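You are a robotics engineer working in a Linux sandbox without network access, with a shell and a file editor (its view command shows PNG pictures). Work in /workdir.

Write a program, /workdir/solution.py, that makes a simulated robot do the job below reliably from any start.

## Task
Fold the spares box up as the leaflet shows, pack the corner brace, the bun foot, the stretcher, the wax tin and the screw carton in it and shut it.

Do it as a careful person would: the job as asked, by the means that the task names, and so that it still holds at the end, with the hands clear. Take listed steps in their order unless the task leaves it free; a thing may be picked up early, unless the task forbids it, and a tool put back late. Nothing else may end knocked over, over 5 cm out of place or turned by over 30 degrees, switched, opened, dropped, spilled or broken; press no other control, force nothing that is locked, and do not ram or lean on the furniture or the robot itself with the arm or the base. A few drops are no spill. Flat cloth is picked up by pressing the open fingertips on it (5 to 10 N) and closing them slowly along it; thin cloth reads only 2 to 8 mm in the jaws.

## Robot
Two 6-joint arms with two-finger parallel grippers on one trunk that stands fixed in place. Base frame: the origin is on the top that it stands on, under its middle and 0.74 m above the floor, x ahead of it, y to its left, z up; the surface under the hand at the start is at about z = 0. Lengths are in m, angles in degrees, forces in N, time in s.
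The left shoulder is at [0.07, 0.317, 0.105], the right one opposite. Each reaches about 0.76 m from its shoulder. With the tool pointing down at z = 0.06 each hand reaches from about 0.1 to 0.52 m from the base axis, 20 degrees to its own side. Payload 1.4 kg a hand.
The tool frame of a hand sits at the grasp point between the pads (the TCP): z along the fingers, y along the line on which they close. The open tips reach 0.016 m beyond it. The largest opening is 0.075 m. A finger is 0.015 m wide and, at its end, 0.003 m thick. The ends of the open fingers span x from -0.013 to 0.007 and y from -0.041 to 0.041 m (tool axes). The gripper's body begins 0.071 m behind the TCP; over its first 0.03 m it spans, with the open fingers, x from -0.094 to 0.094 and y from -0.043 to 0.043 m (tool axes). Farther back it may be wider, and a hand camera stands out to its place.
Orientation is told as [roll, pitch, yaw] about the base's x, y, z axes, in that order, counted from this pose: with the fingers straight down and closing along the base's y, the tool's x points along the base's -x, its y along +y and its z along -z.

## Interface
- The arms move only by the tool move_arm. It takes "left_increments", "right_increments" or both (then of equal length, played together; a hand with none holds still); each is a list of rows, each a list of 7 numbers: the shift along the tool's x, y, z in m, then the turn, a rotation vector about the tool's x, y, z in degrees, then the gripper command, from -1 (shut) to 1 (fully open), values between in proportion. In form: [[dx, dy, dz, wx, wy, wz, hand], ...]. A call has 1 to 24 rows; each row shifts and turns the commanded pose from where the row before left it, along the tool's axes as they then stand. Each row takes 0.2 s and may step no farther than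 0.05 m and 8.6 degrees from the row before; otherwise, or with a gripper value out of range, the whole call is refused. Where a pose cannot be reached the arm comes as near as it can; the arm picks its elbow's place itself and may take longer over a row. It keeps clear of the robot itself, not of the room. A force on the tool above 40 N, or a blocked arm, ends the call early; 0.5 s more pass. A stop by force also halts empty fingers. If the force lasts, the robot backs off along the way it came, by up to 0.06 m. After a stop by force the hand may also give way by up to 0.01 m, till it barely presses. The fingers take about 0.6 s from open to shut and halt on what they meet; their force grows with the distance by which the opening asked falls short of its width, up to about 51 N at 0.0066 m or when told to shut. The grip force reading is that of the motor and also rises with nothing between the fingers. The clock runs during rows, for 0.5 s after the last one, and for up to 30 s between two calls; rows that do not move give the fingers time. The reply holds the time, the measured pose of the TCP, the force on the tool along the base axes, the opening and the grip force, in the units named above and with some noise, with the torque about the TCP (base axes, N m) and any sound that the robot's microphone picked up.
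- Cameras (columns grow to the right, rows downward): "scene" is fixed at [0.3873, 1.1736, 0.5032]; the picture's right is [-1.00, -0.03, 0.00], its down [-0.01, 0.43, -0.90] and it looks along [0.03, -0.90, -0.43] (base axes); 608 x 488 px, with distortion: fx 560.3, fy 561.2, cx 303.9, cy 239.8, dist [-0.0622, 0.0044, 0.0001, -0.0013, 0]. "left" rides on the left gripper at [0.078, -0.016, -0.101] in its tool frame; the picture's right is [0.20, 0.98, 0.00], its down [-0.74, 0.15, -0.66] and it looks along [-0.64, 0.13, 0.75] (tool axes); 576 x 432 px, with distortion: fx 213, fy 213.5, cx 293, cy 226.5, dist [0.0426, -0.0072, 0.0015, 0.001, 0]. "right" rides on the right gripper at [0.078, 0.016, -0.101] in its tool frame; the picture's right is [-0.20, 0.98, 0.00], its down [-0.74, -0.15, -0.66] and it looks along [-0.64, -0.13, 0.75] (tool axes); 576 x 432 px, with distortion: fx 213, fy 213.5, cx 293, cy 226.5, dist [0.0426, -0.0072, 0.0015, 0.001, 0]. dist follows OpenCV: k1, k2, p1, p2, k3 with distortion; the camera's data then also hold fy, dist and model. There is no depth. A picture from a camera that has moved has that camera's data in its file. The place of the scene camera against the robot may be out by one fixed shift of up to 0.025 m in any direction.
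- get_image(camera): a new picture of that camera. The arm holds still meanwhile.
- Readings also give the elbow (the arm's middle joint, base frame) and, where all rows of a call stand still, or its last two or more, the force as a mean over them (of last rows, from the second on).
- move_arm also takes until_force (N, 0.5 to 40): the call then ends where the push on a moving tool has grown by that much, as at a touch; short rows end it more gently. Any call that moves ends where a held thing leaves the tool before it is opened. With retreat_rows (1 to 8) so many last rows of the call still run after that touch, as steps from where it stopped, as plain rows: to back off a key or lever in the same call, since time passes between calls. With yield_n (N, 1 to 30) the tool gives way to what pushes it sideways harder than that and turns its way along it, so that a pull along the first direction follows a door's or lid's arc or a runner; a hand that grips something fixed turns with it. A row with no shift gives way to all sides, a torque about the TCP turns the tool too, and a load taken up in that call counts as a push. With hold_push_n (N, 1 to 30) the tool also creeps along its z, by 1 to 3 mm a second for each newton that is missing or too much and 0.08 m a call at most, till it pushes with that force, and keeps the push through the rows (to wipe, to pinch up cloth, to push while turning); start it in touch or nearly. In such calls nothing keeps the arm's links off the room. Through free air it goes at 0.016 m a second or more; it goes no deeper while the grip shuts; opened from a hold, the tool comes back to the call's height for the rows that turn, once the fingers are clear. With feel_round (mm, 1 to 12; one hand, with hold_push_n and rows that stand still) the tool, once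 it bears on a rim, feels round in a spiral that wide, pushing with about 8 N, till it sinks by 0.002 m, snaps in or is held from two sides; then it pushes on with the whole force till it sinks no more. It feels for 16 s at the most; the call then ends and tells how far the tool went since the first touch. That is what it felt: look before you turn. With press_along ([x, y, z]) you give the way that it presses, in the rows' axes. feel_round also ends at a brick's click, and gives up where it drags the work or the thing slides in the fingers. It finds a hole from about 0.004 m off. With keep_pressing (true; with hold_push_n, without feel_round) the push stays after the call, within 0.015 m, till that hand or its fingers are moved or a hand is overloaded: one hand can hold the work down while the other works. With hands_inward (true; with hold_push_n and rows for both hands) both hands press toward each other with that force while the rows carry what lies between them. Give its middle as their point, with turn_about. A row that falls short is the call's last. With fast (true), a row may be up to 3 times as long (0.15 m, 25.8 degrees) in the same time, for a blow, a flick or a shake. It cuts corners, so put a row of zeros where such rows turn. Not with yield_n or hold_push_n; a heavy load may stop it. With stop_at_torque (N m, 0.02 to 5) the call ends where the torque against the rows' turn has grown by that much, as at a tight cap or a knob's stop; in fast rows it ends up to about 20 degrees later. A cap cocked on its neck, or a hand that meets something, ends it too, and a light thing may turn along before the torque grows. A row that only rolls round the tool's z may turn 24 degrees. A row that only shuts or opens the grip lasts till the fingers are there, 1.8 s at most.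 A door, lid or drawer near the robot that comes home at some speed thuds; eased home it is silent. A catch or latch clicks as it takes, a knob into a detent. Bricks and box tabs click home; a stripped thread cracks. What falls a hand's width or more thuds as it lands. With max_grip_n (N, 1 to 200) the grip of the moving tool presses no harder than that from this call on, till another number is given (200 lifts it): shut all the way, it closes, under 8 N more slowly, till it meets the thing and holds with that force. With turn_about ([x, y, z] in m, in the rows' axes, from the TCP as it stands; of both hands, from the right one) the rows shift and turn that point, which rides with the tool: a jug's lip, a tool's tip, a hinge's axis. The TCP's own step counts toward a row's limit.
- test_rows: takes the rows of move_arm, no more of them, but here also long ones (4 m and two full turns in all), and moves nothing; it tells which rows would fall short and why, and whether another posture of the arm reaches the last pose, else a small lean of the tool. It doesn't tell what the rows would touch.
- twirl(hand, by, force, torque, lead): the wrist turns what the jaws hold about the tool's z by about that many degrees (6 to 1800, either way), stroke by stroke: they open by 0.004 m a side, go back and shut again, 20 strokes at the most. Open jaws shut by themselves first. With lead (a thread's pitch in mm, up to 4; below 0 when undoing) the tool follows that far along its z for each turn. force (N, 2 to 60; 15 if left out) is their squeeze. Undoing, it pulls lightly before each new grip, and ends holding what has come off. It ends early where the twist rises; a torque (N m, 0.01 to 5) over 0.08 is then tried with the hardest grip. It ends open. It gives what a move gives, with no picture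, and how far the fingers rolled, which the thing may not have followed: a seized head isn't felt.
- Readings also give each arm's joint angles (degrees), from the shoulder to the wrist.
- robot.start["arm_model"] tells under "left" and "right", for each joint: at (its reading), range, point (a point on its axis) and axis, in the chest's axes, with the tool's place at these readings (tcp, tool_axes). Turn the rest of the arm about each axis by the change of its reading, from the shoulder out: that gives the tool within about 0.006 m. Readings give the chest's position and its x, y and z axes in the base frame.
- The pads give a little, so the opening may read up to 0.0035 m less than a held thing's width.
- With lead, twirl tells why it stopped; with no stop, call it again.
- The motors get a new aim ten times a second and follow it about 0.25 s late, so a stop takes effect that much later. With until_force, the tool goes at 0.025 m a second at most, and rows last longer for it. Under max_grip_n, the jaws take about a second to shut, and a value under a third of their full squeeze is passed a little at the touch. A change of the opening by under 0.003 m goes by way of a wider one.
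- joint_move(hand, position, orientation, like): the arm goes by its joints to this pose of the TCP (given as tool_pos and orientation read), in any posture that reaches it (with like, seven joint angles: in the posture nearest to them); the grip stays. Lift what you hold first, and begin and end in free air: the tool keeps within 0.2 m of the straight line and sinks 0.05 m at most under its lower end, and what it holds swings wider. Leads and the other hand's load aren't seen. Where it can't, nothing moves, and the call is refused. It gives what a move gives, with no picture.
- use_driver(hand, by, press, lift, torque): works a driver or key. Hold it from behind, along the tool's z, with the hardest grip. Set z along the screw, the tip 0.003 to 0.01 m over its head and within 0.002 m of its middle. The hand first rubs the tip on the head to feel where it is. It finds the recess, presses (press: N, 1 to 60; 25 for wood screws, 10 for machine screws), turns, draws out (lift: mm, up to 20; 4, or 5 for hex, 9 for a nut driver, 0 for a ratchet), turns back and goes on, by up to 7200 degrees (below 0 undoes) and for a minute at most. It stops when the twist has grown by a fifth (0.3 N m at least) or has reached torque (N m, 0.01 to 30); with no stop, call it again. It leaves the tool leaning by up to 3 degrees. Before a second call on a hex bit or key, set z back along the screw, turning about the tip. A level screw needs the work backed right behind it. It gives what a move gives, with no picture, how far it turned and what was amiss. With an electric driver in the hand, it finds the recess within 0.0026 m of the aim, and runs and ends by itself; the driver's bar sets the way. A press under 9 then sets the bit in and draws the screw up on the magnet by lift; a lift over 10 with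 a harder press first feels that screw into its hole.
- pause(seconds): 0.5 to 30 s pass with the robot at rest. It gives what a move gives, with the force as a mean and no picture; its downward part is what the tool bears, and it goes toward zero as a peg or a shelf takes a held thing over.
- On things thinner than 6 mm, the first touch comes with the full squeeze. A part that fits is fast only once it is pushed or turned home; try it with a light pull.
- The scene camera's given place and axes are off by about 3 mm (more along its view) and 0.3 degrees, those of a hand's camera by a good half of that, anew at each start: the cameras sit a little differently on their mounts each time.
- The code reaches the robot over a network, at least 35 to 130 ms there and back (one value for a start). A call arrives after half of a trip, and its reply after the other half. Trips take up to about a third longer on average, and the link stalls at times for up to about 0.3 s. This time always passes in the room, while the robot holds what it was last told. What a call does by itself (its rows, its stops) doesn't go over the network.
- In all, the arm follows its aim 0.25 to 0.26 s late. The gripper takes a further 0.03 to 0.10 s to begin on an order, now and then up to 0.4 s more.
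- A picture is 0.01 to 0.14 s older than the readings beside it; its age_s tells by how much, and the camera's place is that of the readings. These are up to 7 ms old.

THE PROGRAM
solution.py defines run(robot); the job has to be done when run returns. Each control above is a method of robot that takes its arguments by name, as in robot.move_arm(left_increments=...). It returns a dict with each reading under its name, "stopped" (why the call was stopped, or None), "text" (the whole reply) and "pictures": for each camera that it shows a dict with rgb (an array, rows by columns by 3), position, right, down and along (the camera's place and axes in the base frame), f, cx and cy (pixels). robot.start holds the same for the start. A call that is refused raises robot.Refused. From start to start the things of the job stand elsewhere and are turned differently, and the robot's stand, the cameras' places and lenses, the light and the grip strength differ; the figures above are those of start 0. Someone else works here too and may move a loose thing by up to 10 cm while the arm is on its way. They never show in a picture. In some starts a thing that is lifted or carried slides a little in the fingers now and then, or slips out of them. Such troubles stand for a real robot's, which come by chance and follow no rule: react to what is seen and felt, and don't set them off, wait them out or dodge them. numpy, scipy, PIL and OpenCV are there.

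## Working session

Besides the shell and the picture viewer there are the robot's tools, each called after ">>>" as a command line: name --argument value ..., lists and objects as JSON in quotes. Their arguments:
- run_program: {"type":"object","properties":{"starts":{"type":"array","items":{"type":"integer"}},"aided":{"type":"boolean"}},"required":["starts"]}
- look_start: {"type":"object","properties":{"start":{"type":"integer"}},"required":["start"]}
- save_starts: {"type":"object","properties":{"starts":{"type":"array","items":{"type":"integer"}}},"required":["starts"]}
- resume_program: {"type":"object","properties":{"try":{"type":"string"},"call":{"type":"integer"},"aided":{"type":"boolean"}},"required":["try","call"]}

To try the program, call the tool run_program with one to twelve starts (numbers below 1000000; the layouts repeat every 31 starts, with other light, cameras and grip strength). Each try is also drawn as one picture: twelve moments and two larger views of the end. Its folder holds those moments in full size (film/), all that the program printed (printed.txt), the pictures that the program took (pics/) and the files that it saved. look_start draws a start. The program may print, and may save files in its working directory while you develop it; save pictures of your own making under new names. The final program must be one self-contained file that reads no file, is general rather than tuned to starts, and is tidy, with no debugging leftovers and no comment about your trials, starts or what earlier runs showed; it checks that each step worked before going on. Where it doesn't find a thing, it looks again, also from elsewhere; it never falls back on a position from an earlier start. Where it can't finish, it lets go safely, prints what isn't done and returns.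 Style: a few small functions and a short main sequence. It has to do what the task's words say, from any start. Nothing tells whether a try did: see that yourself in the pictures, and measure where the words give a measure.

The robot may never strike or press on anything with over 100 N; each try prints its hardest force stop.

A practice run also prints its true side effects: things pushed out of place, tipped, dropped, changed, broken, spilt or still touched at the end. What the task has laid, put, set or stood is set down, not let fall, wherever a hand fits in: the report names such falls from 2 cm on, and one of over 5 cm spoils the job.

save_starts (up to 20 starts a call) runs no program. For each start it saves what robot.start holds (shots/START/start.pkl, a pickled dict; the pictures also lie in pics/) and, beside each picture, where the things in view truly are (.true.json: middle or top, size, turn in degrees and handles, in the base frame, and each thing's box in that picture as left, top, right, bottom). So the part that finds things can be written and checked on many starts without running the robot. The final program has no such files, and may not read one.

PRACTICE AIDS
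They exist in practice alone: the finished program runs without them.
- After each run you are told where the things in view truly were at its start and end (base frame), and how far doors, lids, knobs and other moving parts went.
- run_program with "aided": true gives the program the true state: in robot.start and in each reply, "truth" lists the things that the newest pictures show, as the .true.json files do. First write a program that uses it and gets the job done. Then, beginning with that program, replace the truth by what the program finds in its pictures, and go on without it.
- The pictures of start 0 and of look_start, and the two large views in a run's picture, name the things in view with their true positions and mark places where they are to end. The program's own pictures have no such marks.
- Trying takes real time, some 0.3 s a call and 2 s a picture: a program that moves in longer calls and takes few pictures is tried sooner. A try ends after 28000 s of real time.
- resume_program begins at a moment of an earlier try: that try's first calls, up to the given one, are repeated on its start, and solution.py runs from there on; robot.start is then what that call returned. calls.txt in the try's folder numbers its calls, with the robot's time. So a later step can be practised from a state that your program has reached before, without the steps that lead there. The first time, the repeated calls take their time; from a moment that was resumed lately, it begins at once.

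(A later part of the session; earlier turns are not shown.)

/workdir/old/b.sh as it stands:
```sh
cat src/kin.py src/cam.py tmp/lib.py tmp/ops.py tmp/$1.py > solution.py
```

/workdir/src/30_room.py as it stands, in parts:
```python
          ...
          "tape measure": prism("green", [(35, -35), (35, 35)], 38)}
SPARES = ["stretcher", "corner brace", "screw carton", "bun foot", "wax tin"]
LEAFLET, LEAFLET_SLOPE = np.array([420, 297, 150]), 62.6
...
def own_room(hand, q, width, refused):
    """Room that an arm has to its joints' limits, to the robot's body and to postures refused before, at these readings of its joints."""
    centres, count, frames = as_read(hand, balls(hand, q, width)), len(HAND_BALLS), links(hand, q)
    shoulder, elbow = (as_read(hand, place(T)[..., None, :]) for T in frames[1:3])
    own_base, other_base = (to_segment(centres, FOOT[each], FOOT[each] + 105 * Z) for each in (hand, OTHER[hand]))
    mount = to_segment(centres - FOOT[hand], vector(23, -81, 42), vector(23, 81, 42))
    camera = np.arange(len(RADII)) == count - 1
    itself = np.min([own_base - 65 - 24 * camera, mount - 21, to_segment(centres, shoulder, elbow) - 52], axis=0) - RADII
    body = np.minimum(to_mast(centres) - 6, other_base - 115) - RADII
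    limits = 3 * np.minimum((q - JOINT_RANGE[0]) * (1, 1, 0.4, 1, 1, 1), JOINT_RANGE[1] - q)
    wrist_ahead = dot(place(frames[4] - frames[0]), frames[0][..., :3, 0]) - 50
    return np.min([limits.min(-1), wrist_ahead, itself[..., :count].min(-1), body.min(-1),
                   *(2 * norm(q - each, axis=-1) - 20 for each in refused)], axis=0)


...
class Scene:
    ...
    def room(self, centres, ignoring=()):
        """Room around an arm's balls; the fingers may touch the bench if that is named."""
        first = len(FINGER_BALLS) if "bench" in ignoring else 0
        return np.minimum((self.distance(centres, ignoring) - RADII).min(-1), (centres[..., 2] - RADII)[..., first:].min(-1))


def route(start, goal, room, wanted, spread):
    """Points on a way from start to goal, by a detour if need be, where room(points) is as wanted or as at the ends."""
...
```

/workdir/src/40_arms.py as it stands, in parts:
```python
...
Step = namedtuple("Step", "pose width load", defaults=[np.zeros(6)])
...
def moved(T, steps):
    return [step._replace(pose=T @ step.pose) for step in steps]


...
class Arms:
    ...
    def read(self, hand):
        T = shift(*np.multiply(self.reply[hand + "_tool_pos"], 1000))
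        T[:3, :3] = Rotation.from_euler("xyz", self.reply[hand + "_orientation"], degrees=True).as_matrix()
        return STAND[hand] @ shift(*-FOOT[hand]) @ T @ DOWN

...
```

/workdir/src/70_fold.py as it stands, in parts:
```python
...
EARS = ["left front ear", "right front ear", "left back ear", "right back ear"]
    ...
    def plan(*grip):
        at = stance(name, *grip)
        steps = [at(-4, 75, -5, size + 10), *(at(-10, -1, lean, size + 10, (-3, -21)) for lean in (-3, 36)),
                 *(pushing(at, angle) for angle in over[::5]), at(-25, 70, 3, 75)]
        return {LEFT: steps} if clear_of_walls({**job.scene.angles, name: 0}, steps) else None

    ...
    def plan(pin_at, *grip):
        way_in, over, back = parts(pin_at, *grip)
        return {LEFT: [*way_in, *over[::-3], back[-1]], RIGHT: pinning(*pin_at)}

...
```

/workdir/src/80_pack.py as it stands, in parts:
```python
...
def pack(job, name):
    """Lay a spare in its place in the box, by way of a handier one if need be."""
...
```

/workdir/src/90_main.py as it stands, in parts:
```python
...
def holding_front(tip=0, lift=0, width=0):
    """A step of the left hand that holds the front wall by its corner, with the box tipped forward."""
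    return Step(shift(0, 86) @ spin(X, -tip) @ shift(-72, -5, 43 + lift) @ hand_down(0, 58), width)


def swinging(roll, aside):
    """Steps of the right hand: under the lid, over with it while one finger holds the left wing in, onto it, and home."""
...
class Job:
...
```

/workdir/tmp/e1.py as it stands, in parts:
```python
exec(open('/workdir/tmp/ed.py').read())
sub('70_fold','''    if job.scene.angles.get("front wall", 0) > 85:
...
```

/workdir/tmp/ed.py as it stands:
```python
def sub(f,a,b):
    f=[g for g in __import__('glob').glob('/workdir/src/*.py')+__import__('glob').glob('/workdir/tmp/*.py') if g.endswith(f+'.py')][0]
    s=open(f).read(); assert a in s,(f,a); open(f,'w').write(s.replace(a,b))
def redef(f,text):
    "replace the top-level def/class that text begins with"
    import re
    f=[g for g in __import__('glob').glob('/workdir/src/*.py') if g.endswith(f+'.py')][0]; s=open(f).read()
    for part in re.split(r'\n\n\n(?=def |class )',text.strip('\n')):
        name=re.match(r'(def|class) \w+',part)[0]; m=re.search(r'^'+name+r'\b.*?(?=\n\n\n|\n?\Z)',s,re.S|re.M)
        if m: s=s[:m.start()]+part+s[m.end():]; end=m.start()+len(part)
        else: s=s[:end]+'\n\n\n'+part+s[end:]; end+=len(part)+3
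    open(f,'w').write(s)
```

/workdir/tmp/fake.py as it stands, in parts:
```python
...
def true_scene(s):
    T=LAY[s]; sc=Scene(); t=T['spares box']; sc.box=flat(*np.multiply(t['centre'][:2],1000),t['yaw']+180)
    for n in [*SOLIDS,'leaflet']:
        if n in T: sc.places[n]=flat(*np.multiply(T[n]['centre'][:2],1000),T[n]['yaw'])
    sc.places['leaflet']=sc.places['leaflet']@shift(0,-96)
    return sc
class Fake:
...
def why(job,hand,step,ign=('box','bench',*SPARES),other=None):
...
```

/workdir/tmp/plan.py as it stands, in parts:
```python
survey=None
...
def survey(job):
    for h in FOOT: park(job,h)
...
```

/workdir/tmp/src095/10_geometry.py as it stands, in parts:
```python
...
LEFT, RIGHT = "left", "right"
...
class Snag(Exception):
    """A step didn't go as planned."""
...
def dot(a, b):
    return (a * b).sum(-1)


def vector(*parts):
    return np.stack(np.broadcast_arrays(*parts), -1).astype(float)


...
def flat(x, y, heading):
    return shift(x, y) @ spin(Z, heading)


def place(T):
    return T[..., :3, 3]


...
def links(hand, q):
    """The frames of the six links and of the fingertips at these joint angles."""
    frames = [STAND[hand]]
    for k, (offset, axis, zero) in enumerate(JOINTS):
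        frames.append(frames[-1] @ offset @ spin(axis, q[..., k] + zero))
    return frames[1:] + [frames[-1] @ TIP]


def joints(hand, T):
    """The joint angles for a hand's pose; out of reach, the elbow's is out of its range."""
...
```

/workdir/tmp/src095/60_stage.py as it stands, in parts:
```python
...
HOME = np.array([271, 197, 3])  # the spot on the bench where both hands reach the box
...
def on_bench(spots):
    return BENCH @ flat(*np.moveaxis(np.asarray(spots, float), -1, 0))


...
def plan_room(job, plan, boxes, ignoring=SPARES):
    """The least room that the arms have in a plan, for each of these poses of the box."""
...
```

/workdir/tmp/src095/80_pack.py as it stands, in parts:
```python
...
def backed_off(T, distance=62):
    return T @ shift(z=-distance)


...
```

```bash
cd /workdir && cat > tmp/e.py <<'EOF'
exec(open('/workdir/tmp/ed.py').read())
import re
s=open('src/80_pack.py').read(); s=re.sub(r'SLOTS = \{.*?\}\n','''SLOTS = {"corner brace": flat(36, 37, 0), "bun foot": flat(59, -17, 0), "stretcher": flat(0, -63, 0),
         "wax tin": flat(-3, -17, 0), "screw carton": flat(-55, 25, 90)}
''',s,flags=re.S); open('src/80_pack.py','w').write(s)
sub('30_room','SPARES = ["stretcher", "corner brace", "screw carton", "bun foot", "wax tin"]','SPARES = ["corner brace", "bun foot", "stretcher", "wax tin", "screw carton"]')
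sub('30_room',"frames[0][..., :3, 0]) - 50","frames[0][..., :3, 0]) * 2 - 40")
EOF
python3 tmp/e.py; python3 - <<'EOF'
exec(open('/workdir/tmp/off.py').read())
for st in (holding_front(0, 42, 35), holding_front(19), holding_front(),Step(backed_off(holding_front().pose),0)):
    q=joints(LEFT,on_bench(HOME)@st.pose); F=links(LEFT,q); print(q,dot(place(F[4]-F[0]),F[0][:3,0]),own_room(LEFT,q,st.width,[]))
EOF
export OMP_NUM_THREADS=1; (python3 tmp/plan.py '[0,2,15,16]' > tmp/p0.txt 2>&1 &  python3 tmp/plan.py '[13,22,23,27]' > tmp/p1.txt 2>&1; wait); cat tmp/p0.txt tmp/p1.txt | sed -E 's/(\|[0-9]+ )+/| /g; s/ +/ /g'
```

```text
[ 42.43  -0.98 122.25  49.91 -57.57  79.58] 267.4251830820904 91.28977304504278
[ 43.43  20.69 108.83  62.24 -59.22  81.53] 325.4332474125108 77.27054321249855
[ 42.43   2.8  128.75  39.63 -57.57  79.58] 267.42518308209026 91.28977304504278
[ 53.71   4.63 118.64  65.78 -57.55 100.69] 267.49316318708793 51.91823306731311
0 [202. 218. 12.] | tin:r CARRY[267. 199. 2.] | bra:l(s0 l12) | foo:l | str:l | tin:r tin:l | car:r(long) car:l | CARRY[265. 426. -1.] | CARRY[271. 197. 3.] | CARRY[271. 215. 4.] [382c 760s cpu56]
2 [141. 165. 14.] | bra:l CARRY[265. 202. 1.] | bra:l | foo:l | str:l | tin:r *** FAIL pack the wax tin there is no clear way [225c 437s cpu60]
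15 [196. 240. 19.] | CARRY[267. 199. 2.] | bra:l(s0 l22) bra:l | foo:l | str:l(s0 l12) | tin:r tin:l | car:r(s0 l12) car:l | CARRY[265. 426. -1.] | CARRY[271. 197. 3.] | CARRY[271. 215. 4.] [384c 764s cpu64]
16 [223. 205. 1.] | CARRY[261. 186. -1.] | CARRY[285. 184. -6.] | bra:l(s0 l12) | foo:l | str:l(s0 l12) | tin:r tin:l | car:r car:l | CARRY[265. 426. -1.] | CARRY[269. 194. 3.] | CARRY[257. 207. 6.] [382c 763s cpu81]
13 [237. 234. -31.] | CARRY[267. 199. 2.] | bra:l(s0 l30)(e29) bra:l | foo:l | str:l | tin:r tin:l | car:r car:l | CARRY[265. 426. -1.] | CARRY[271. 197. 3.] | CARRY[271. 215. 4.] [381c 753s cpu56]
22 [223. 238. -14.] | CARRY[267. 199. 2.] | bra:l | foo:l | str:l(s0 l12) | tin:r tin:l | car:r car:l | CARRY[265. 426. -1.] | CARRY[271. 197. 3.] | CARRY[271. 215. 4.] [372c 740s cpu56]
23 [259. 204. -33.] | CARRY[267. 199. 2.] | bra:l(s0 l12) | foo:l(s0 l12) | str:l(s0 l30) str:l | tin:r(s0 l-12) | car:r car:l | CARRY[265. 426. -1.] | CARRY[271. 197. 3.] | CARRY[271. 215. 4.] [370c 734s cpu69]
27 [213. 202. -18.] | CARRY[267. 199. 2.] | bra:l(s0 l12) | foo:l | str:l | tin:r tin:l | car:r car:l | CARRY[265. 426. -1.] | CARRY[271. 197. 3.] | CARRY[271. 215. 4.] [370c 735s cpu57]
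```

```bash
cd /workdir && cat > tmp/t.py <<'EOF'
import sys; sys.argv=['','[]']
exec(open('/workdir/tmp/plan.py').read())
import traceback
job=Job(Fake(2)); job.scene=true_scene(2); job.scene.box=on_bench(HOME); survey(job)
job.scene.angles={n:90 for n in ['left side','right side','front wall','wall top','inner wall',*EARS]}
for o in product((90,-90),(0,25,-25,50)):
    P={RIGHT: sum(swinging(*o), []), LEFT: [holding_front(0, 42, 35), holding_front(19), holding_front()]}
    print(o,plan_room(job,P,on_bench([HOME,HOME+(4,5,1),HOME+(0,12,1),HOME+(4,18,2)])),plan_room(job,{RIGHT:P[RIGHT]},job.scene.box).round())
job.scene.box=on_bench((265,202,1))
try: pack(job,'wax tin')
except Snag as e:
    print([(f.name,f.lineno) for f in traceback.extract_tb(e.__traceback__)]); tb=e.__traceback__
    while tb.tb_next: tb=tb.tb_next
    L=tb.tb_frame.f_locals; print(L['start'],L['goal'],L['ends']); 
    for t in (0,.05,.1,.2,.4,.6,.8,1): q=L['start']*(1-t)+L['goal']*t; print(t,L['room'](q[None]),why(job,RIGHT,Step(links(RIGHT,q)[-1],52)))
EOF
python3 tmp/t.py
```

```text
(90, 0) [-16.  -6.  -3.   3.] -16.0
(90, 25) [  2.  -7.  -9. -18.] 2.0
(90, -25) [-23. -19. -13.  -6.] -23.0
(90, 50) [-15. -21. -21. -33.] -15.0
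(-90, 0) [-35. -26. -22. -12.] -35.0
(-90, 25) [-20.  -9.  -7. -14.] -20.0
(-90, -25) [-47. -34. -36. -23.] -47.0
(-90, 50) [-13. -19. -14. -24.] -13.0
tin:r [('<module>', 10), ('pack', 152), ('transfer', 55), ('carry_spare', 67), ('set_down', 94), ('travel', 171), ('route', 141)]
[  1. -14. 137.  71.   9.  32.] [ 32. -20.  85.  75.   0.   0.] [ 3. -3.]
0 [5.] env:arm0=5 up:f10=13
0.05 [-3.] env:arm0=-3
0.1 [-7.] env:arm0=-7
0.2 [-14.] env:rail=-14
0.4 [-23.] env:rail=-22
0.6 [-24.] env:f5=-22
0.8 [-13.] env:f6=-14
1 [-1.] 
```

```bash
cd /workdir && cat > tmp/e.py <<'EOF'
exec(open('/workdir/tmp/ed.py').read())
redef('30_room','''def route(start, goal, room, wanted, spread):
    """Points on a way from start to goal, by a detour if need be, where room(points) is as wanted or as at the ends."""
    random = np.random.default_rng(0)
    ends = room(np.array([start, goal])) - 2

    def clear(these, those):
        lines = np.linspace([way[-1] for way in these], [way[-1] for way in those], 24, axis=1)
        needed = np.minimum(*(end + 10 * share * norm((lines - p) / spread, axis=-1) for end, p in zip(ends, (start, goal))))
        return (room(lines) >= np.minimum(needed, wanted * share)).all(1)

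    def gone(way):
        return np.r_[0, np.cumsum(norm(np.diff(way, axis=0) / spread, axis=1))]

    def some(ways, count):
        return [ways[k] for k in random.integers(len(ways), size=count)]

    trees = [[start]], [[goal]]
    for share in (1, 1, 0.7, 0.7, 0.5, 0.5, 0.4, 0.4, 0.3, 0.3, 0.3, 0.2, 0.2, 0.2):
        out, back = (some(tree, min(len(trees[0]) * len(trees[1]), 200)) for tree in trees)
        ways = [a + b[::-1] for a, b, joined in zip(out, back, clear(out, back)) if joined]
        if ways:
            way = np.array(min(ways, key=lambda each: gone(each)[-1]))
            return vector(*(np.interp(np.linspace(0, gone(way)[-1], 60), gone(way), column) for column in way.T))
        for tree in trees:
            old = some(tree, 80)
            new = [way + [way[-1] + random.normal(size=len(start)) * spread * random.uniform(0.2, 0.9)] for way in old]
            tree += [way for way, fits in zip(new, clear(old, new)) if fits]
    raise Snag("there is no clear way")''')
EOF
python3 tmp/e.py; cat > tmp/t.py <<'EOF'
import sys; sys.argv=['','[]']
exec(open('/workdir/tmp/plan.py').read())
job=Job(Fake(15)); job.scene=true_scene(15); job.scene.box=on_bench(HOME); survey(job)
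job.scene.angles={n:90 for n in ['left side','right side','front wall','wall top','inner wall',*EARS]}
for o in product((90,-90),(0,25,-25,50)):
    P={RIGHT: sum(swinging(*o), []), LEFT: [holding_front(0, 42, 35), holding_front(19), holding_front()]}
    r=[plan_room(job,{RIGHT:[s]},job.scene.box) for s in P[RIGHT]]; k=np.argmin(r)
    print(o,plan_room(job,P,on_bench([HOME,HOME+(4,5,1),HOME+(0,12,1),HOME+(4,18,2)])),k,why(job,RIGHT,moved(job.scene.box,P[RIGHT])[k]))
EOF
python3 tmp/t.py;  python3 tmp/plan.py '[2]'
```

```text
(90, 0) [-16.  -6.  -3.   8.] 0 mast:cam=-16 env:cam=-10
(90, 25) [ 0.  3.  7. 11.] 2 env:rail=0
(90, -25) [-23. -19. -13.  -6.] 0 mast:cam=-23 env:cam=-17
(90, 50) [1. 0. 4. 8.] 2 env:rail=1
(-90, 0) [-35. -26. -22. -12.] 1 mast:rail=-35 env:rail=-29
(-90, 25) [-20.  -9.  -7.   5.] 1 mast:rail=-20 env:rail=-14
(-90, -25) [-47. -34. -36. -23.] 0 mast:arm0=-47 env:arm0=-41
(-90, 50) [ 0.  8. 12.  9.] 1 mast:rail=0 env:rail=6
2 [141. 165.  14.] |0 |1 |2 bra:l CARRY[265. 202.   1.] |3 |4 |5 |6 |7 |8 |9 |10 bra:l |11 foo:l |12 str:l |13 tin:r tin:l |14 car:r(s12 l-12) car:l |15 CARRY[265. 426.  -1.] |16 |17 |18 |19 CARRY[271. 197.   3.] |20 CARRY[265. 224.   5.]  [387c 792s cpu74]
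```

```bash
cd /workdir && ls && cat b.sh && wc -l src/*.py && cat src/90_main.py
```

```text
b.sh
last.sh
mont.py
old
pics
runs
shots
solution.py
src
start0
tmp
x.sh
# b.sh CHEAT UNTIL [RUN STEP] : development build;  b.sh final
if [ "$1" = final ]; then cat src/*.py > solution.py; exit; fi
cat src/*.py tmp/debug.py > solution.py
echo "CHEAT=$1; UNTIL=$2; RESUME=None" >> solution.py
if [ -n "$3" ]; then r=$(basename $(ls -d runs/$3*|head -1)); echo "RESUME=('$r',$4)" >> solution.py; python3 -c "import pickle; print('$r call',pickle.load(open('runs/$r/state$4.pkl','rb'))['n'])"; fi
  180 src/10_geometry.py
   59 src/20_card.py
  157 src/30_room.py
  200 src/40_arms.py
  341 src/50_see.py
  154 src/55_look.py
  159 src/60_stage.py
  241 src/70_fold.py
  157 src/80_pack.py
  139 src/90_main.py
 1787 total
# ---------------------------------------------------------------- shutting the lid

def holding_front(tip=0, lift=0, width=0):
    """A step of the left hand that holds the front wall by its corner, with the box tipped forward."""
    return Step(shift(0, 86) @ spin(X, -tip) @ shift(-72, -5, 43 + lift) @ hand_down(0, 58), width)


def swinging(roll, aside):
    """Steps of the right hand: under the lid, over with it while one finger holds the left wing in, onto it, and home."""
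    def prod(x, y, z, tilt, force=(0, 0, 0)):
        T = shift(x, y, z) @ hand_down(100, tilt) @ spin(Z, roll)
        return exerting(T, 0, (force, place(T)))

    def on_lid(back, lid, x):
        return place(folded("lid", {"back wall": back, "lid": lid}) @ shift(x, -243, -3))

    def behind(back, lid, x, *manner):
        return prod(*on_lid(back, lid, x), *manner)

    def astride(lid, x, turn, width, inward=0):
        T = shift(*on_lid(90, lid, x)) @ spin(X, -115) @ spin(Y, -turn) @ shift(width / 2) @ spin(Z, 90)
        return exerting(T, width, (-inward * X, place(T)))

    under = [prod(aside, -325, 75, 55), prod(aside, -300, 56, 68), prod(aside, -230, 52, 72), behind(27, 0, aside, 72)]
    up = [behind(50, 0, 40, 70), behind(70, 0, 50, 70), behind(85, 0, 55, 68), behind(90, 10, 55, 68)]
    over = [astride(15, 55, 5, 0), astride(20, 55, 5, 75), astride(25, 55, 25, 75),
            *(astride(lid, 25, 25, 75, 3.5) for lid in (28, 40, 50, 58, 66)), astride(68, 45, 22, 75)]
    onto = [astride(70, 30, -12, 75), astride(72, 30, -12, 0), behind(88, 72, 25, 60, (0, 0, -3))]
    home = [behind(86, 76, 25, 57, (0, -2, -4)), behind(86, 84, 25, 57, (0, -2, -4.5)), behind(90, 92, 25, 54, (0, 0, -6))]
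    return under, up + over, onto, home


def shut(job):
    """Tip the box to get a finger under the lid, then swing back wall and lid over and press the lid home."""
    def plan(*option):
        return {RIGHT: sum(swinging(*option), []), LEFT: [holding_front(0, 42, 35), holding_front(19), holding_front()]}

    angles = job.scene.angles
    if is_shut(angles):
        return
    under, over, onto, home = swinging(*stage(job, plan, (90, -90), (0, 25, -25, 50)))
    tip = 19 * (angles.get("back wall", 0) + angles.get("lid", 0) < 30)
    park(job, RIGHT)
    approach(job, LEFT, holding_front(0, 42, 35))
    act(job, LEFT, holding_front(0, 0, 35), pace=10)
    if job.arms.set_jaws(LEFT, 0) < 4:
        raise Snag("the fingers missed the front wall")
    travel(job, RIGHT, job.scene.box @ under[0].pose, 0)
    job.unsure = ["back wall", "lid"]
    angles.update({"back wall": 48, "lid": 40})  # where they spring back to, should the lid not hold
    act(job, LEFT, *(holding_front(tip * part) for part in (0.3, 0.65, 1)), pace=2)
    act(job, RIGHT, *under[1:], pace=8)
    act(job, LEFT, holding_front(tip / 2), holding_front(), pace=2)
    act(job, RIGHT, *over, pace=6)
    T = job.arms.pose(LEFT)
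    job.arms.move(LEFT, Step(T, 13), hold=2)
    job.arms.move(LEFT, Step(backed_off(T), 13))
    act(job, RIGHT, *onto, pace=5, rows=6)
    press_home(job, home)
    park(job, RIGHT)
    inspect(job, *job.unsure)
    if not is_shut(angles):
        raise Snag("the lid didn't stay shut")


def is_shut(angles):
    return angles.get("back wall", 0) > 80 and angles["back wall"] + angles["lid"] > 176


def press_home(job, home):
    """Press the lid down and leave it; where its flap lands on the front wall, tuck that in with the left hand."""
    waiting, clear = job.arms.step[LEFT], Step(home[-1].pose, 0)
    for depth in (8, 14, None):
        with suppress(Snag):
            act(job, RIGHT, *home, pace=5, rows=6, hold=5)
        if job.arms.pose(RIGHT)[2, 3] < 62 or not depth:
            break
        act(job, RIGHT, home[0], rows=5)
        act(job, LEFT, *(moved(shift(0, y, 25), [holding_front()])[0] for y in (20, -depth, 20)), pace=5)
        job.arms.move(LEFT, waiting)
    act(job, RIGHT, clear, *moved(shift(0, -15, 45), [clear]), rows=8)


# ---------------------------------------------------------------- the job

TRIES = 8


class Job:
    def __init__(self, robot):
        STAND.update({hand: shift(*foot) for hand, foot in FOOT.items()})
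        self.arms, self.scene, self.eyes = Arms(robot), Scene(), Eyes(robot)
        self.tried, self.unsure, self.creased = [], [], set()


def attempt(job, work, *args):
    """Do a step; after a snag let go, look again and try anew."""
    job.tried = []
    for tries in range(1, TRIES + 1):
        try:
            if tries > 1:
                let_go(job)
                look_again(job)
            return work(job, *args)
        except Snag as snag:
            if tries == TRIES:
                raise
            print(f"Trying again: {snag}.")


STEPS = [("find the things", survey),
         ("raise the left side", fold_up, "left side", 166, 77),
         ("pull the box into reach", bring_to, HOME),
         ("raise the right side", fold_up, "right side", 166, 77),
         *((f"turn the {ear} in", turn_ear, ear, 135, 65) for ear in EARS[:2]),
         *((f"turn the {ear} in", turn_ear, ear, 171, 86) for ear in EARS[2:]),
         ("raise the inner wall", fold_up, "inner wall", 98, 38),
         ("lock the front wall", lock_front),
         *((f"pack the {name}", pack, name) for name in SPARES),
         ("bring the lid into reach", bring_to, FORWARD),
         ("fold the left wing", fold_up, "left wing", 118, 52),
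         ("fold the right wing", fold_up, "right wing", 174, 87),
         ("fold the flap", fold_up, "flap", 184, 94),
         ("bring the box back", bring_to, HOME),
         ("shut the lid", shut)]


def run(robot):
    job, to_do = Job(robot), list(STEPS)
    try:
        while to_do:
            attempt(job, *to_do[0][1:])
            to_do.pop(0)
    except (Snag, robot.Refused) as trouble:
        print(f"Stopped because {trouble}. Not done: {', '.join(step[0] for step in to_do)}.")
        let_go(job)
    for hand in FOOT:
        with suppress(Snag):
            park(job, hand)
```

```bash
cd /workdir && cat src/60_stage.py && cat tmp/debug.py
```

```text
# ---------------------------------------------------------------- bringing the box where a fold can be made
# A plan gives each hand's steps in the box's frame; with two hands, the second one holds still.

HOME = np.array([271, 197, 3])  # the spot on the bench where both hands reach the box
FORWARD = np.array([265, 426, -1])  # where the left hand reaches all of the lid


def hand_down(facing=0, tilt=0):
    """The fingers downward, with the side away from the camera facing that way and tilted up."""
    return spin(Z, facing) @ DOWN @ spin(Y, -tilt)


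def on_bench(spots):
    return BENCH @ flat(*np.moveaxis(np.asarray(spots, float), -1, 0))


def spot_of(T):
    T = inv(BENCH) @ T
    return vector(T[0, 3], T[1, 3], heading(T))


def above(hand, step):
    """The step from which a hand comes down on a wall: higher, and leaning toward its arm's foot to stay in reach."""
    out = place(step.pose) - place(inv(on_bench(HOME)) @ shift(*FOOT[hand]))
    pivot = shift(*place(step.pose)) @ spin(Z, atan(out[1], out[0]))
    return Step(shift(z=50) @ pivot @ spin(Y, -8) @ inv(pivot) @ step.pose, step.width)


def plan_room(job, plan, boxes, ignoring=SPARES):
    """The least room that the arms have in a plan, for each of these poses of the box."""
    found, bulk, aimed = [], [], []
    for hand, steps in plan.items():
        poses, widths, loads = (np.array(column) for column in zip(*steps))
        q = joints(hand, boxes[..., None, :, :] @ poses)
        bent = give(hand, q, loads)
        share = bearable(hand, q, bent)
        read = q + bent * np.minimum(share, 1)[..., None] - job.arms.error[hand]
        bulk.append(balls(hand, q, widths))
        aimed.append(as_read(hand, balls(hand, read, widths)))
        found += [own_room(hand, each, widths, job.arms.refused[hand]) for each in (q - job.arms.error[hand], read)]
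        found += [35 * share - 20, (norm(place(boxes[..., None, :, :] @ poses) - FOOT[hand], axis=-1) - 8 * norm(loads[:, :3], axis=1)) / 5,
                  job.scene.room(bulk[-1], ["box", "bench", *ignoring])]
    if len(bulk) == 2:
        found += [gap_between(moving, still[..., -1:, :, :]) + spare for (moving, still), spare in ((bulk, 5), (aimed, 0))]
    return np.min([room.min(-1) for room in found], axis=0)


def box_room(scene, boxes):
    """Room around the box at these poses, but for the spares."""
    points = apply(boxes, rim(scene.angles, 30))
    column = np.hypot(norm((points - place(STAND[LEFT]))[..., :2], axis=-1), 8 * np.maximum(12 - points[..., 2], 0)) - 60
    return np.minimum(scene.distance(points, ["box", *SPARES]), column).min(-1)


def clear_of_walls(angles, steps):
    """Whether a hand keeps off the panels that stand at these angles."""
    edges = rim(angles, 8)
    centres = np.array([apply(step.pose, hand_balls(step.width)) for step in steps])
    return (norm(centres[..., None, :] - edges[edges[:, 2] > 15], axis=-1) > HAND_BALLS[:, 3:4] + CARD).all()


def in_the_way(job, points, wanted):
    scene = job.scene
    return [name for name in SPARES if name in scene.places and not scene.is_packed(name)
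            and (to_solid(points, name, scene.places[name]) < wanted).any()]


def stage(job, plan, *choices):
    """Choose a plan's arguments from the choices, moving the box and the spares as far as it needs."""
    options, plans = zip(*((option, steps) for option in product(*choices) if (steps := plan(*option))))
    for tries_left in (2, 1, 0):
        room = np.array([plan_room(job, each, job.scene.box) for each in plans])
        if room.max() > 2 * tries_left:
            break
        carry_box(job, best_spot(job, plans))
    else:
        raise Snag("the hands have no room for it")
    best = np.argmax(np.minimum(room, 15) * [0.6 ** job.tried.count(option) if each > 0 else 1 for option, each in zip(options, room)])
    job.tried.append(options[best])
    for hand, steps in plans[best].items():
        swept = np.array([balls(hand, joints(hand, step.pose), step.width) for step in moved(job.scene.box, steps)])
        for name in in_the_way(job, swept, RADII + 6):
            set_aside(job, name, swept[swept[..., 2] < 60])
    return options[best]


def box_spots(scene, middle):
    """Spots where the box has room, the nearest to the middle first."""
    away = np.random.default_rng(0).normal(size=(1500, 3)) * np.linspace(0, 1.5, 1500)[:, None] ** 0.5
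    spots = middle + away[np.argsort(norm(away * (1, 2, 1), axis=1))] * (30, 80, 9)
    return spots[box_room(scene, on_bench(spots)) > 14]


def best_spot(job, plans):
    """A spot nearby where one of the plans has ample room."""
    spots, room = box_spots(job.scene, spot_of(job.scene.box)), np.zeros(0)
    while len(room) < len(spots) and room.max(initial=0) < max(15 - len(room) / 30, 5):
        boxes = on_bench(spots[len(room):len(room) + 40])
        room = np.r_[room, np.max([plan_room(job, plan, boxes) for plan in plans], axis=0)]
    if room.max(initial=0) <= 0:
        raise Snag("the box has no place where the hands can get at it")
    return spots[np.argmax(np.minimum(room, 14))]


def act(job, hand, *steps, **options):
    """Make steps that are given in the box's frame."""
    job.arms.move(hand, *moved(job.scene.box, steps), **options)


def approach(job, hand, step):
    """Bring a hand to a step above the box, and look whether the box is still where it was."""
    before = job.scene.box
    travel(job, hand, before @ step.pose, step.width)
    check_box(job, hand)
    if norm(place(before @ step.pose) - place(job.scene.box @ step.pose)) > 12:
        raise Snag("the box has moved")


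def wall_grips(angles):
    """Ways to hold the box by a wall that stands: the steps above it and on it."""
    for name, middle in (("front wall", 3), ("right side", 0), ("left side", 0)):
        if angles.get(name, 0) > 65:
            for tilt, along, facing in product((10, -10, 30), (0, -45, 45), (0, 180)):
                T = PANELS[name].crease @ shift(along, -middle, 26) @ hand_down(facing, tilt)
                yield [above(LEFT, Step(T, 50)), Step(T, 50)]


def carry_box(job, spot):
    """Slide the box to a spot on the bench, holding it by a wall."""
    scene, start = job.scene, spot_of(job.scene.box)
    way = route(start, spot, lambda spots: box_room(scene, on_bench(spots)), 14, np.array([25, 50, 8]))
    boxes = on_bench(way[2::3])
    swept = apply(boxes, rim(scene.angles, 12))
    for name in in_the_way(job, swept, 10):
        gaps = to_solid(swept, name, scene.places[name]).min(-1)
        if gaps.min() < gaps[0] - 1:
            set_aside(job, name, swept.reshape(-1, 3))
    grips = list(wall_grips(scene.angles))
    room = [plan_room(job, {LEFT: steps}, boxes).min() for steps in grips]
    if max(room, default=0) <= 0:
        raise Snag("the box can't be held to move it")
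    over, on = grips[np.argmax(np.minimum(room, 20))]
    park(job, RIGHT)
    approach(job, LEFT, over)
    act(job, LEFT, on, pace=12)
    job.arms.set_jaws(LEFT, 0)
    job.arms.move(LEFT, *(Step(box @ on.pose, 0) for box in boxes), pace=12, hold=2)
    scene.move_box(boxes[-1])
    job.arms.set_jaws(LEFT, 45)
    act(job, LEFT, over)
    inspect(job)


def bring_to(job, middle):
    for spot in box_spots(job.scene, middle)[:1]:
        if rows_needed(job.scene.box, on_bench(spot), 12, 3) > 1:
            carry_box(job, spot)




# ---- development harness
import pickle,time,traceback,os,copy
np.set_printoptions(suppress=True,precision=0,linewidth=220)
TN={'left lid wing':'left wing','right lid wing':'right wing','lid flap':'flap'}
AB=lambda n:''.join(w[0] for w in n.split()).upper() if ' ' in n else n[:3].upper()
TRIES=5
class Spy:
    def __init__(s,robot): s.robot=robot; s.start=robot.start; s.Refused=robot.Refused; s.truth={}; s.fresh={}; s.n=0; s.log=[]; s.W=shift(); s.note(robot.start)
    def note(s,r):
        if 'truth' in r: s.fresh={t['name']:t for t in r['truth']}; s.truth.update(s.fresh)
    def __getattr__(s,name):
        def call(**k):
            r=getattr(s.robot,name)(**k); s.n+=1
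            if name=='test_rows':
                if 'short' in r['text']: print('T-',end=' ')
                return r
            s.note(r); s.last=r
            ex=[l.replace(' hand out of reach, approached as far as the arm can','')[:110] for l in r['text'].split('\n') if not l.startswith(('left_','right_','chest','time_s','stops so')) and 'allow a turn' not in l and 'held thing' not in l and not l.startswith('stopped')] if name!='get_image' else []
            if ex: print(f'!{s.n}',ex)
            if name!='get_image':
                s.log.append((s.n,[f.name for f in traceback.extract_stack()[5:-1] if f.name not in('w','send','move','act','attempt')],{h:tuple(v) for h,v in JOB.arms.step.items()},{k:v for k,v in r.items() if k!='pictures'},[h[:-11] for h in k if 'incr' in h])); s.log[-1][3]['scene']=copy.deepcopy(vars(JOB.scene))
            return r
        return call
    def pose(s,n): t=s.truth[n]; return s.W@flat(*np.multiply(t['centre'][:2],1000),t['yaw']+180*(n=='spares box'))
    def angles(s,fresh=False): return {TN.get(n[11:],n[11:]):t['now'] for n,t in (s.fresh if fresh else s.truth).items() if 'now' in t}
def wrap(n,f,where=None):
    g=getattr(where,n) if where else globals()[n]
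    def w(*a,**k): r=g(*a,**k); o=f(r,*a); return r if o is None else o
    setattr(where,n,w) if where else globals().__setitem__(n,w)
def state(job):
    return copy.deepcopy(dict(arms={k:({h:tuple(s) for h,s in v.items()} if k=='step' else {a:b for a,b in v.items() if a!='pictures'} if k=='reply' else v) for k,v in vars(job.arms).items() if k!='robot'},scene=vars(job.scene),eyes={k:v for k,v in vars(job.eyes).items() if k not in('robot','views')},job={k:v for k,v in vars(job).items() if k not in('arms','scene','eyes')},stand=STAND,W=SPY.W,truth=SPY.truth,fresh=SPY.fresh,n=SPY.n))
def keep(view,eyes,job,camera):
    p=dict(SPY.last['pictures'][camera]); p['rgb']=cv2.imencode('.png',np.asarray(p['rgb'],np.uint8))[1]
    pickle.dump((camera,p,state(job),[f.name for f in traceback.extract_stack()[5:-2] if f.name!='w']),open('views.pkl','ab'))
wrap('picture',keep,Eyes)
def d_box(r,view,box,angles,*a):
    if 'spares box' in SPY.fresh and view.camera!='scene':
        e=inv(SPY.pose('spares box'))@r[0]; bad=norm(place(e))>9 or abs(heading(e))>3.2
        if bad or r[1]<.35: print(f'<box {SPY.n} err{place(e)[:2]} {heading(e):.1f} s{r[1]:.2f}>',end=' ')
        if CHEAT and (bad or r[1]<.3): return SPY.pose('spares box'),1
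def d_angle(r,job,*names):
    for name in names:
        t=SPY.angles(1).get(name); r=job.scene.angles[name]; print(f'{AB(name)}={r:.0f}'+f'/{t}'*bool(t is None or abs(t-r)>2.5),end=' ')
        if CHEAT and t is not None and abs(t-r)>2: job.scene.angles[name]=t
def d_thing(r,scene,name,views,*a):
    if name in SPY.truth and name not in('leaflet','tape measure') and (name in SPY.fresh or len(views)>1):
        e=inv(SPY.pose(name))@(r[0] if r[0] is not None else shift()); m=360 if 'brace' in name else 180; a=0 if SOLIDS[name].rounding else (heading(e)+m/2)%m-m/2; bad=norm(place(e)[:2])>7 or abs(a)>6
        if (bad and r[1]>.3) or (r[1]<.5 and not bad): print(f'<{name} {SPY.n} err{place(e)[:2]} {a:.0f} s{r[1]:.2f} t{SPY.truth[name]["tilt"]}>',end=' ')
        if CHEAT and (bad or r[1]<.55): return SPY.pose(name),1
wrap('calibrate',lambda r,j,v:setattr(SPY,'W',j.scene.box@inv(SPY.pose('spares box'))@SPY.W)); wrap('fit_box',d_box); wrap('inspect',d_angle); wrap('fit_thing',d_thing)
wrap('stage',lambda r,*a:print(str(r).replace(' ','').replace("'",''),end=' '))
wrap('carry_box',lambda r,j,s:print(f'CARRY{s}->{spot_of(j.scene.box)}',end=' '))
wrap('take_hold',lambda r,j,n,h,g:print(f'pick {AB(n)}:{h[0]} s{g.skew} l{g.lean} w{j.arms.width(h):.0f}',end=' '))
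def restore(robot,r,step,call=None):
        global SPY,JOB
        SPY=Spy(robot); S=pickle.load(open(f'/workdir/runs/{r}/state{step}.pkl','rb')); STAND.update(S['stand']); SPY.W=S['W']
        job=JOB=Job.__new__(Job); vars(job).update(S['job']); SPY.truth={**S['truth'],**SPY.truth}; SPY.n=S['n']
        for k,c in(('arms',Arms),('scene',Scene),('eyes',Eyes)):
            o=c.__new__(c); vars(o).update(S[k]); setattr(job,k,o)
        vars(job).setdefault('creased',{n for n,a in job.scene.angles.items() if a>35}); vars(job.arms).setdefault('refused',{h:[] for h in FOOT}); job.arms.robot=job.eyes.robot=SPY; job.arms.step={h:Step(*s) for h,s in job.arms.step.items()}
        if call:
            e=[e for e in pickle.load(open(f'/workdir/runs/{r}/log.pkl','rb'))[0] if e[0]==call][0]; a=job.arms; SPY.n=call
            a.reply=robot.start; a.step={h:Step(*s) for h,s in e[2].items()}; a.command={h:a.aim(h,s) for h,s in a.step.items()}; vars(job.scene).update(e[3].get('scene',{}))
        return job
def say(tag,h,*names):
    B=SPY.pose('spares box'); a=JOB.arms; A=SPY.angles(1); f=lambda x:' '.join('%d'%round(v) for v in np.ravel(x))
    print(tag,'at',f(place(inv(B)@a.pose(h))),'w',f(a.width(h)),'F',f(np.array(a.reply.get(h+'_mean force',a.reply[h+'_contact_force']))@B[:3,:3]),*[f'{AB(n)}{A[n]:.1f}' for m in names for n in A if AB(n)==m])
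def run(robot):
    global SPY,JOB
    SPY=Spy(robot); first=0
    if RESUME: job=restore(robot,*RESUME); first=RESUME[1]
    else: job=JOB=Job(SPY)
    try:
        for k,st in list(enumerate(STEPS))[first:UNTIL]:
            pickle.dump(state(job),open(f'state{k}.pkl','wb')); print(f'|{k}@{SPY.n}',end=' ')
            attempt(job,*st[1:]) if k+1!=UNTIL else st[1](job,*st[2:])
        pickle.dump(state(job),open(f'state{k+1}.pkl','wb')); print('DONE',SPY.n,job.arms.reply['time_s'],f'cpu{time.process_time():.0f}')
    except Snag as e: print('FAILED',st[0],e)
    except Exception as e: print('CRASH',repr(e),[(f.name,f.lineno) for f in traceback.extract_tb(e.__traceback__)][-3:])
    finally: pickle.dump((SPY.log,job.arms.error),open('log.pkl','wb'))
```

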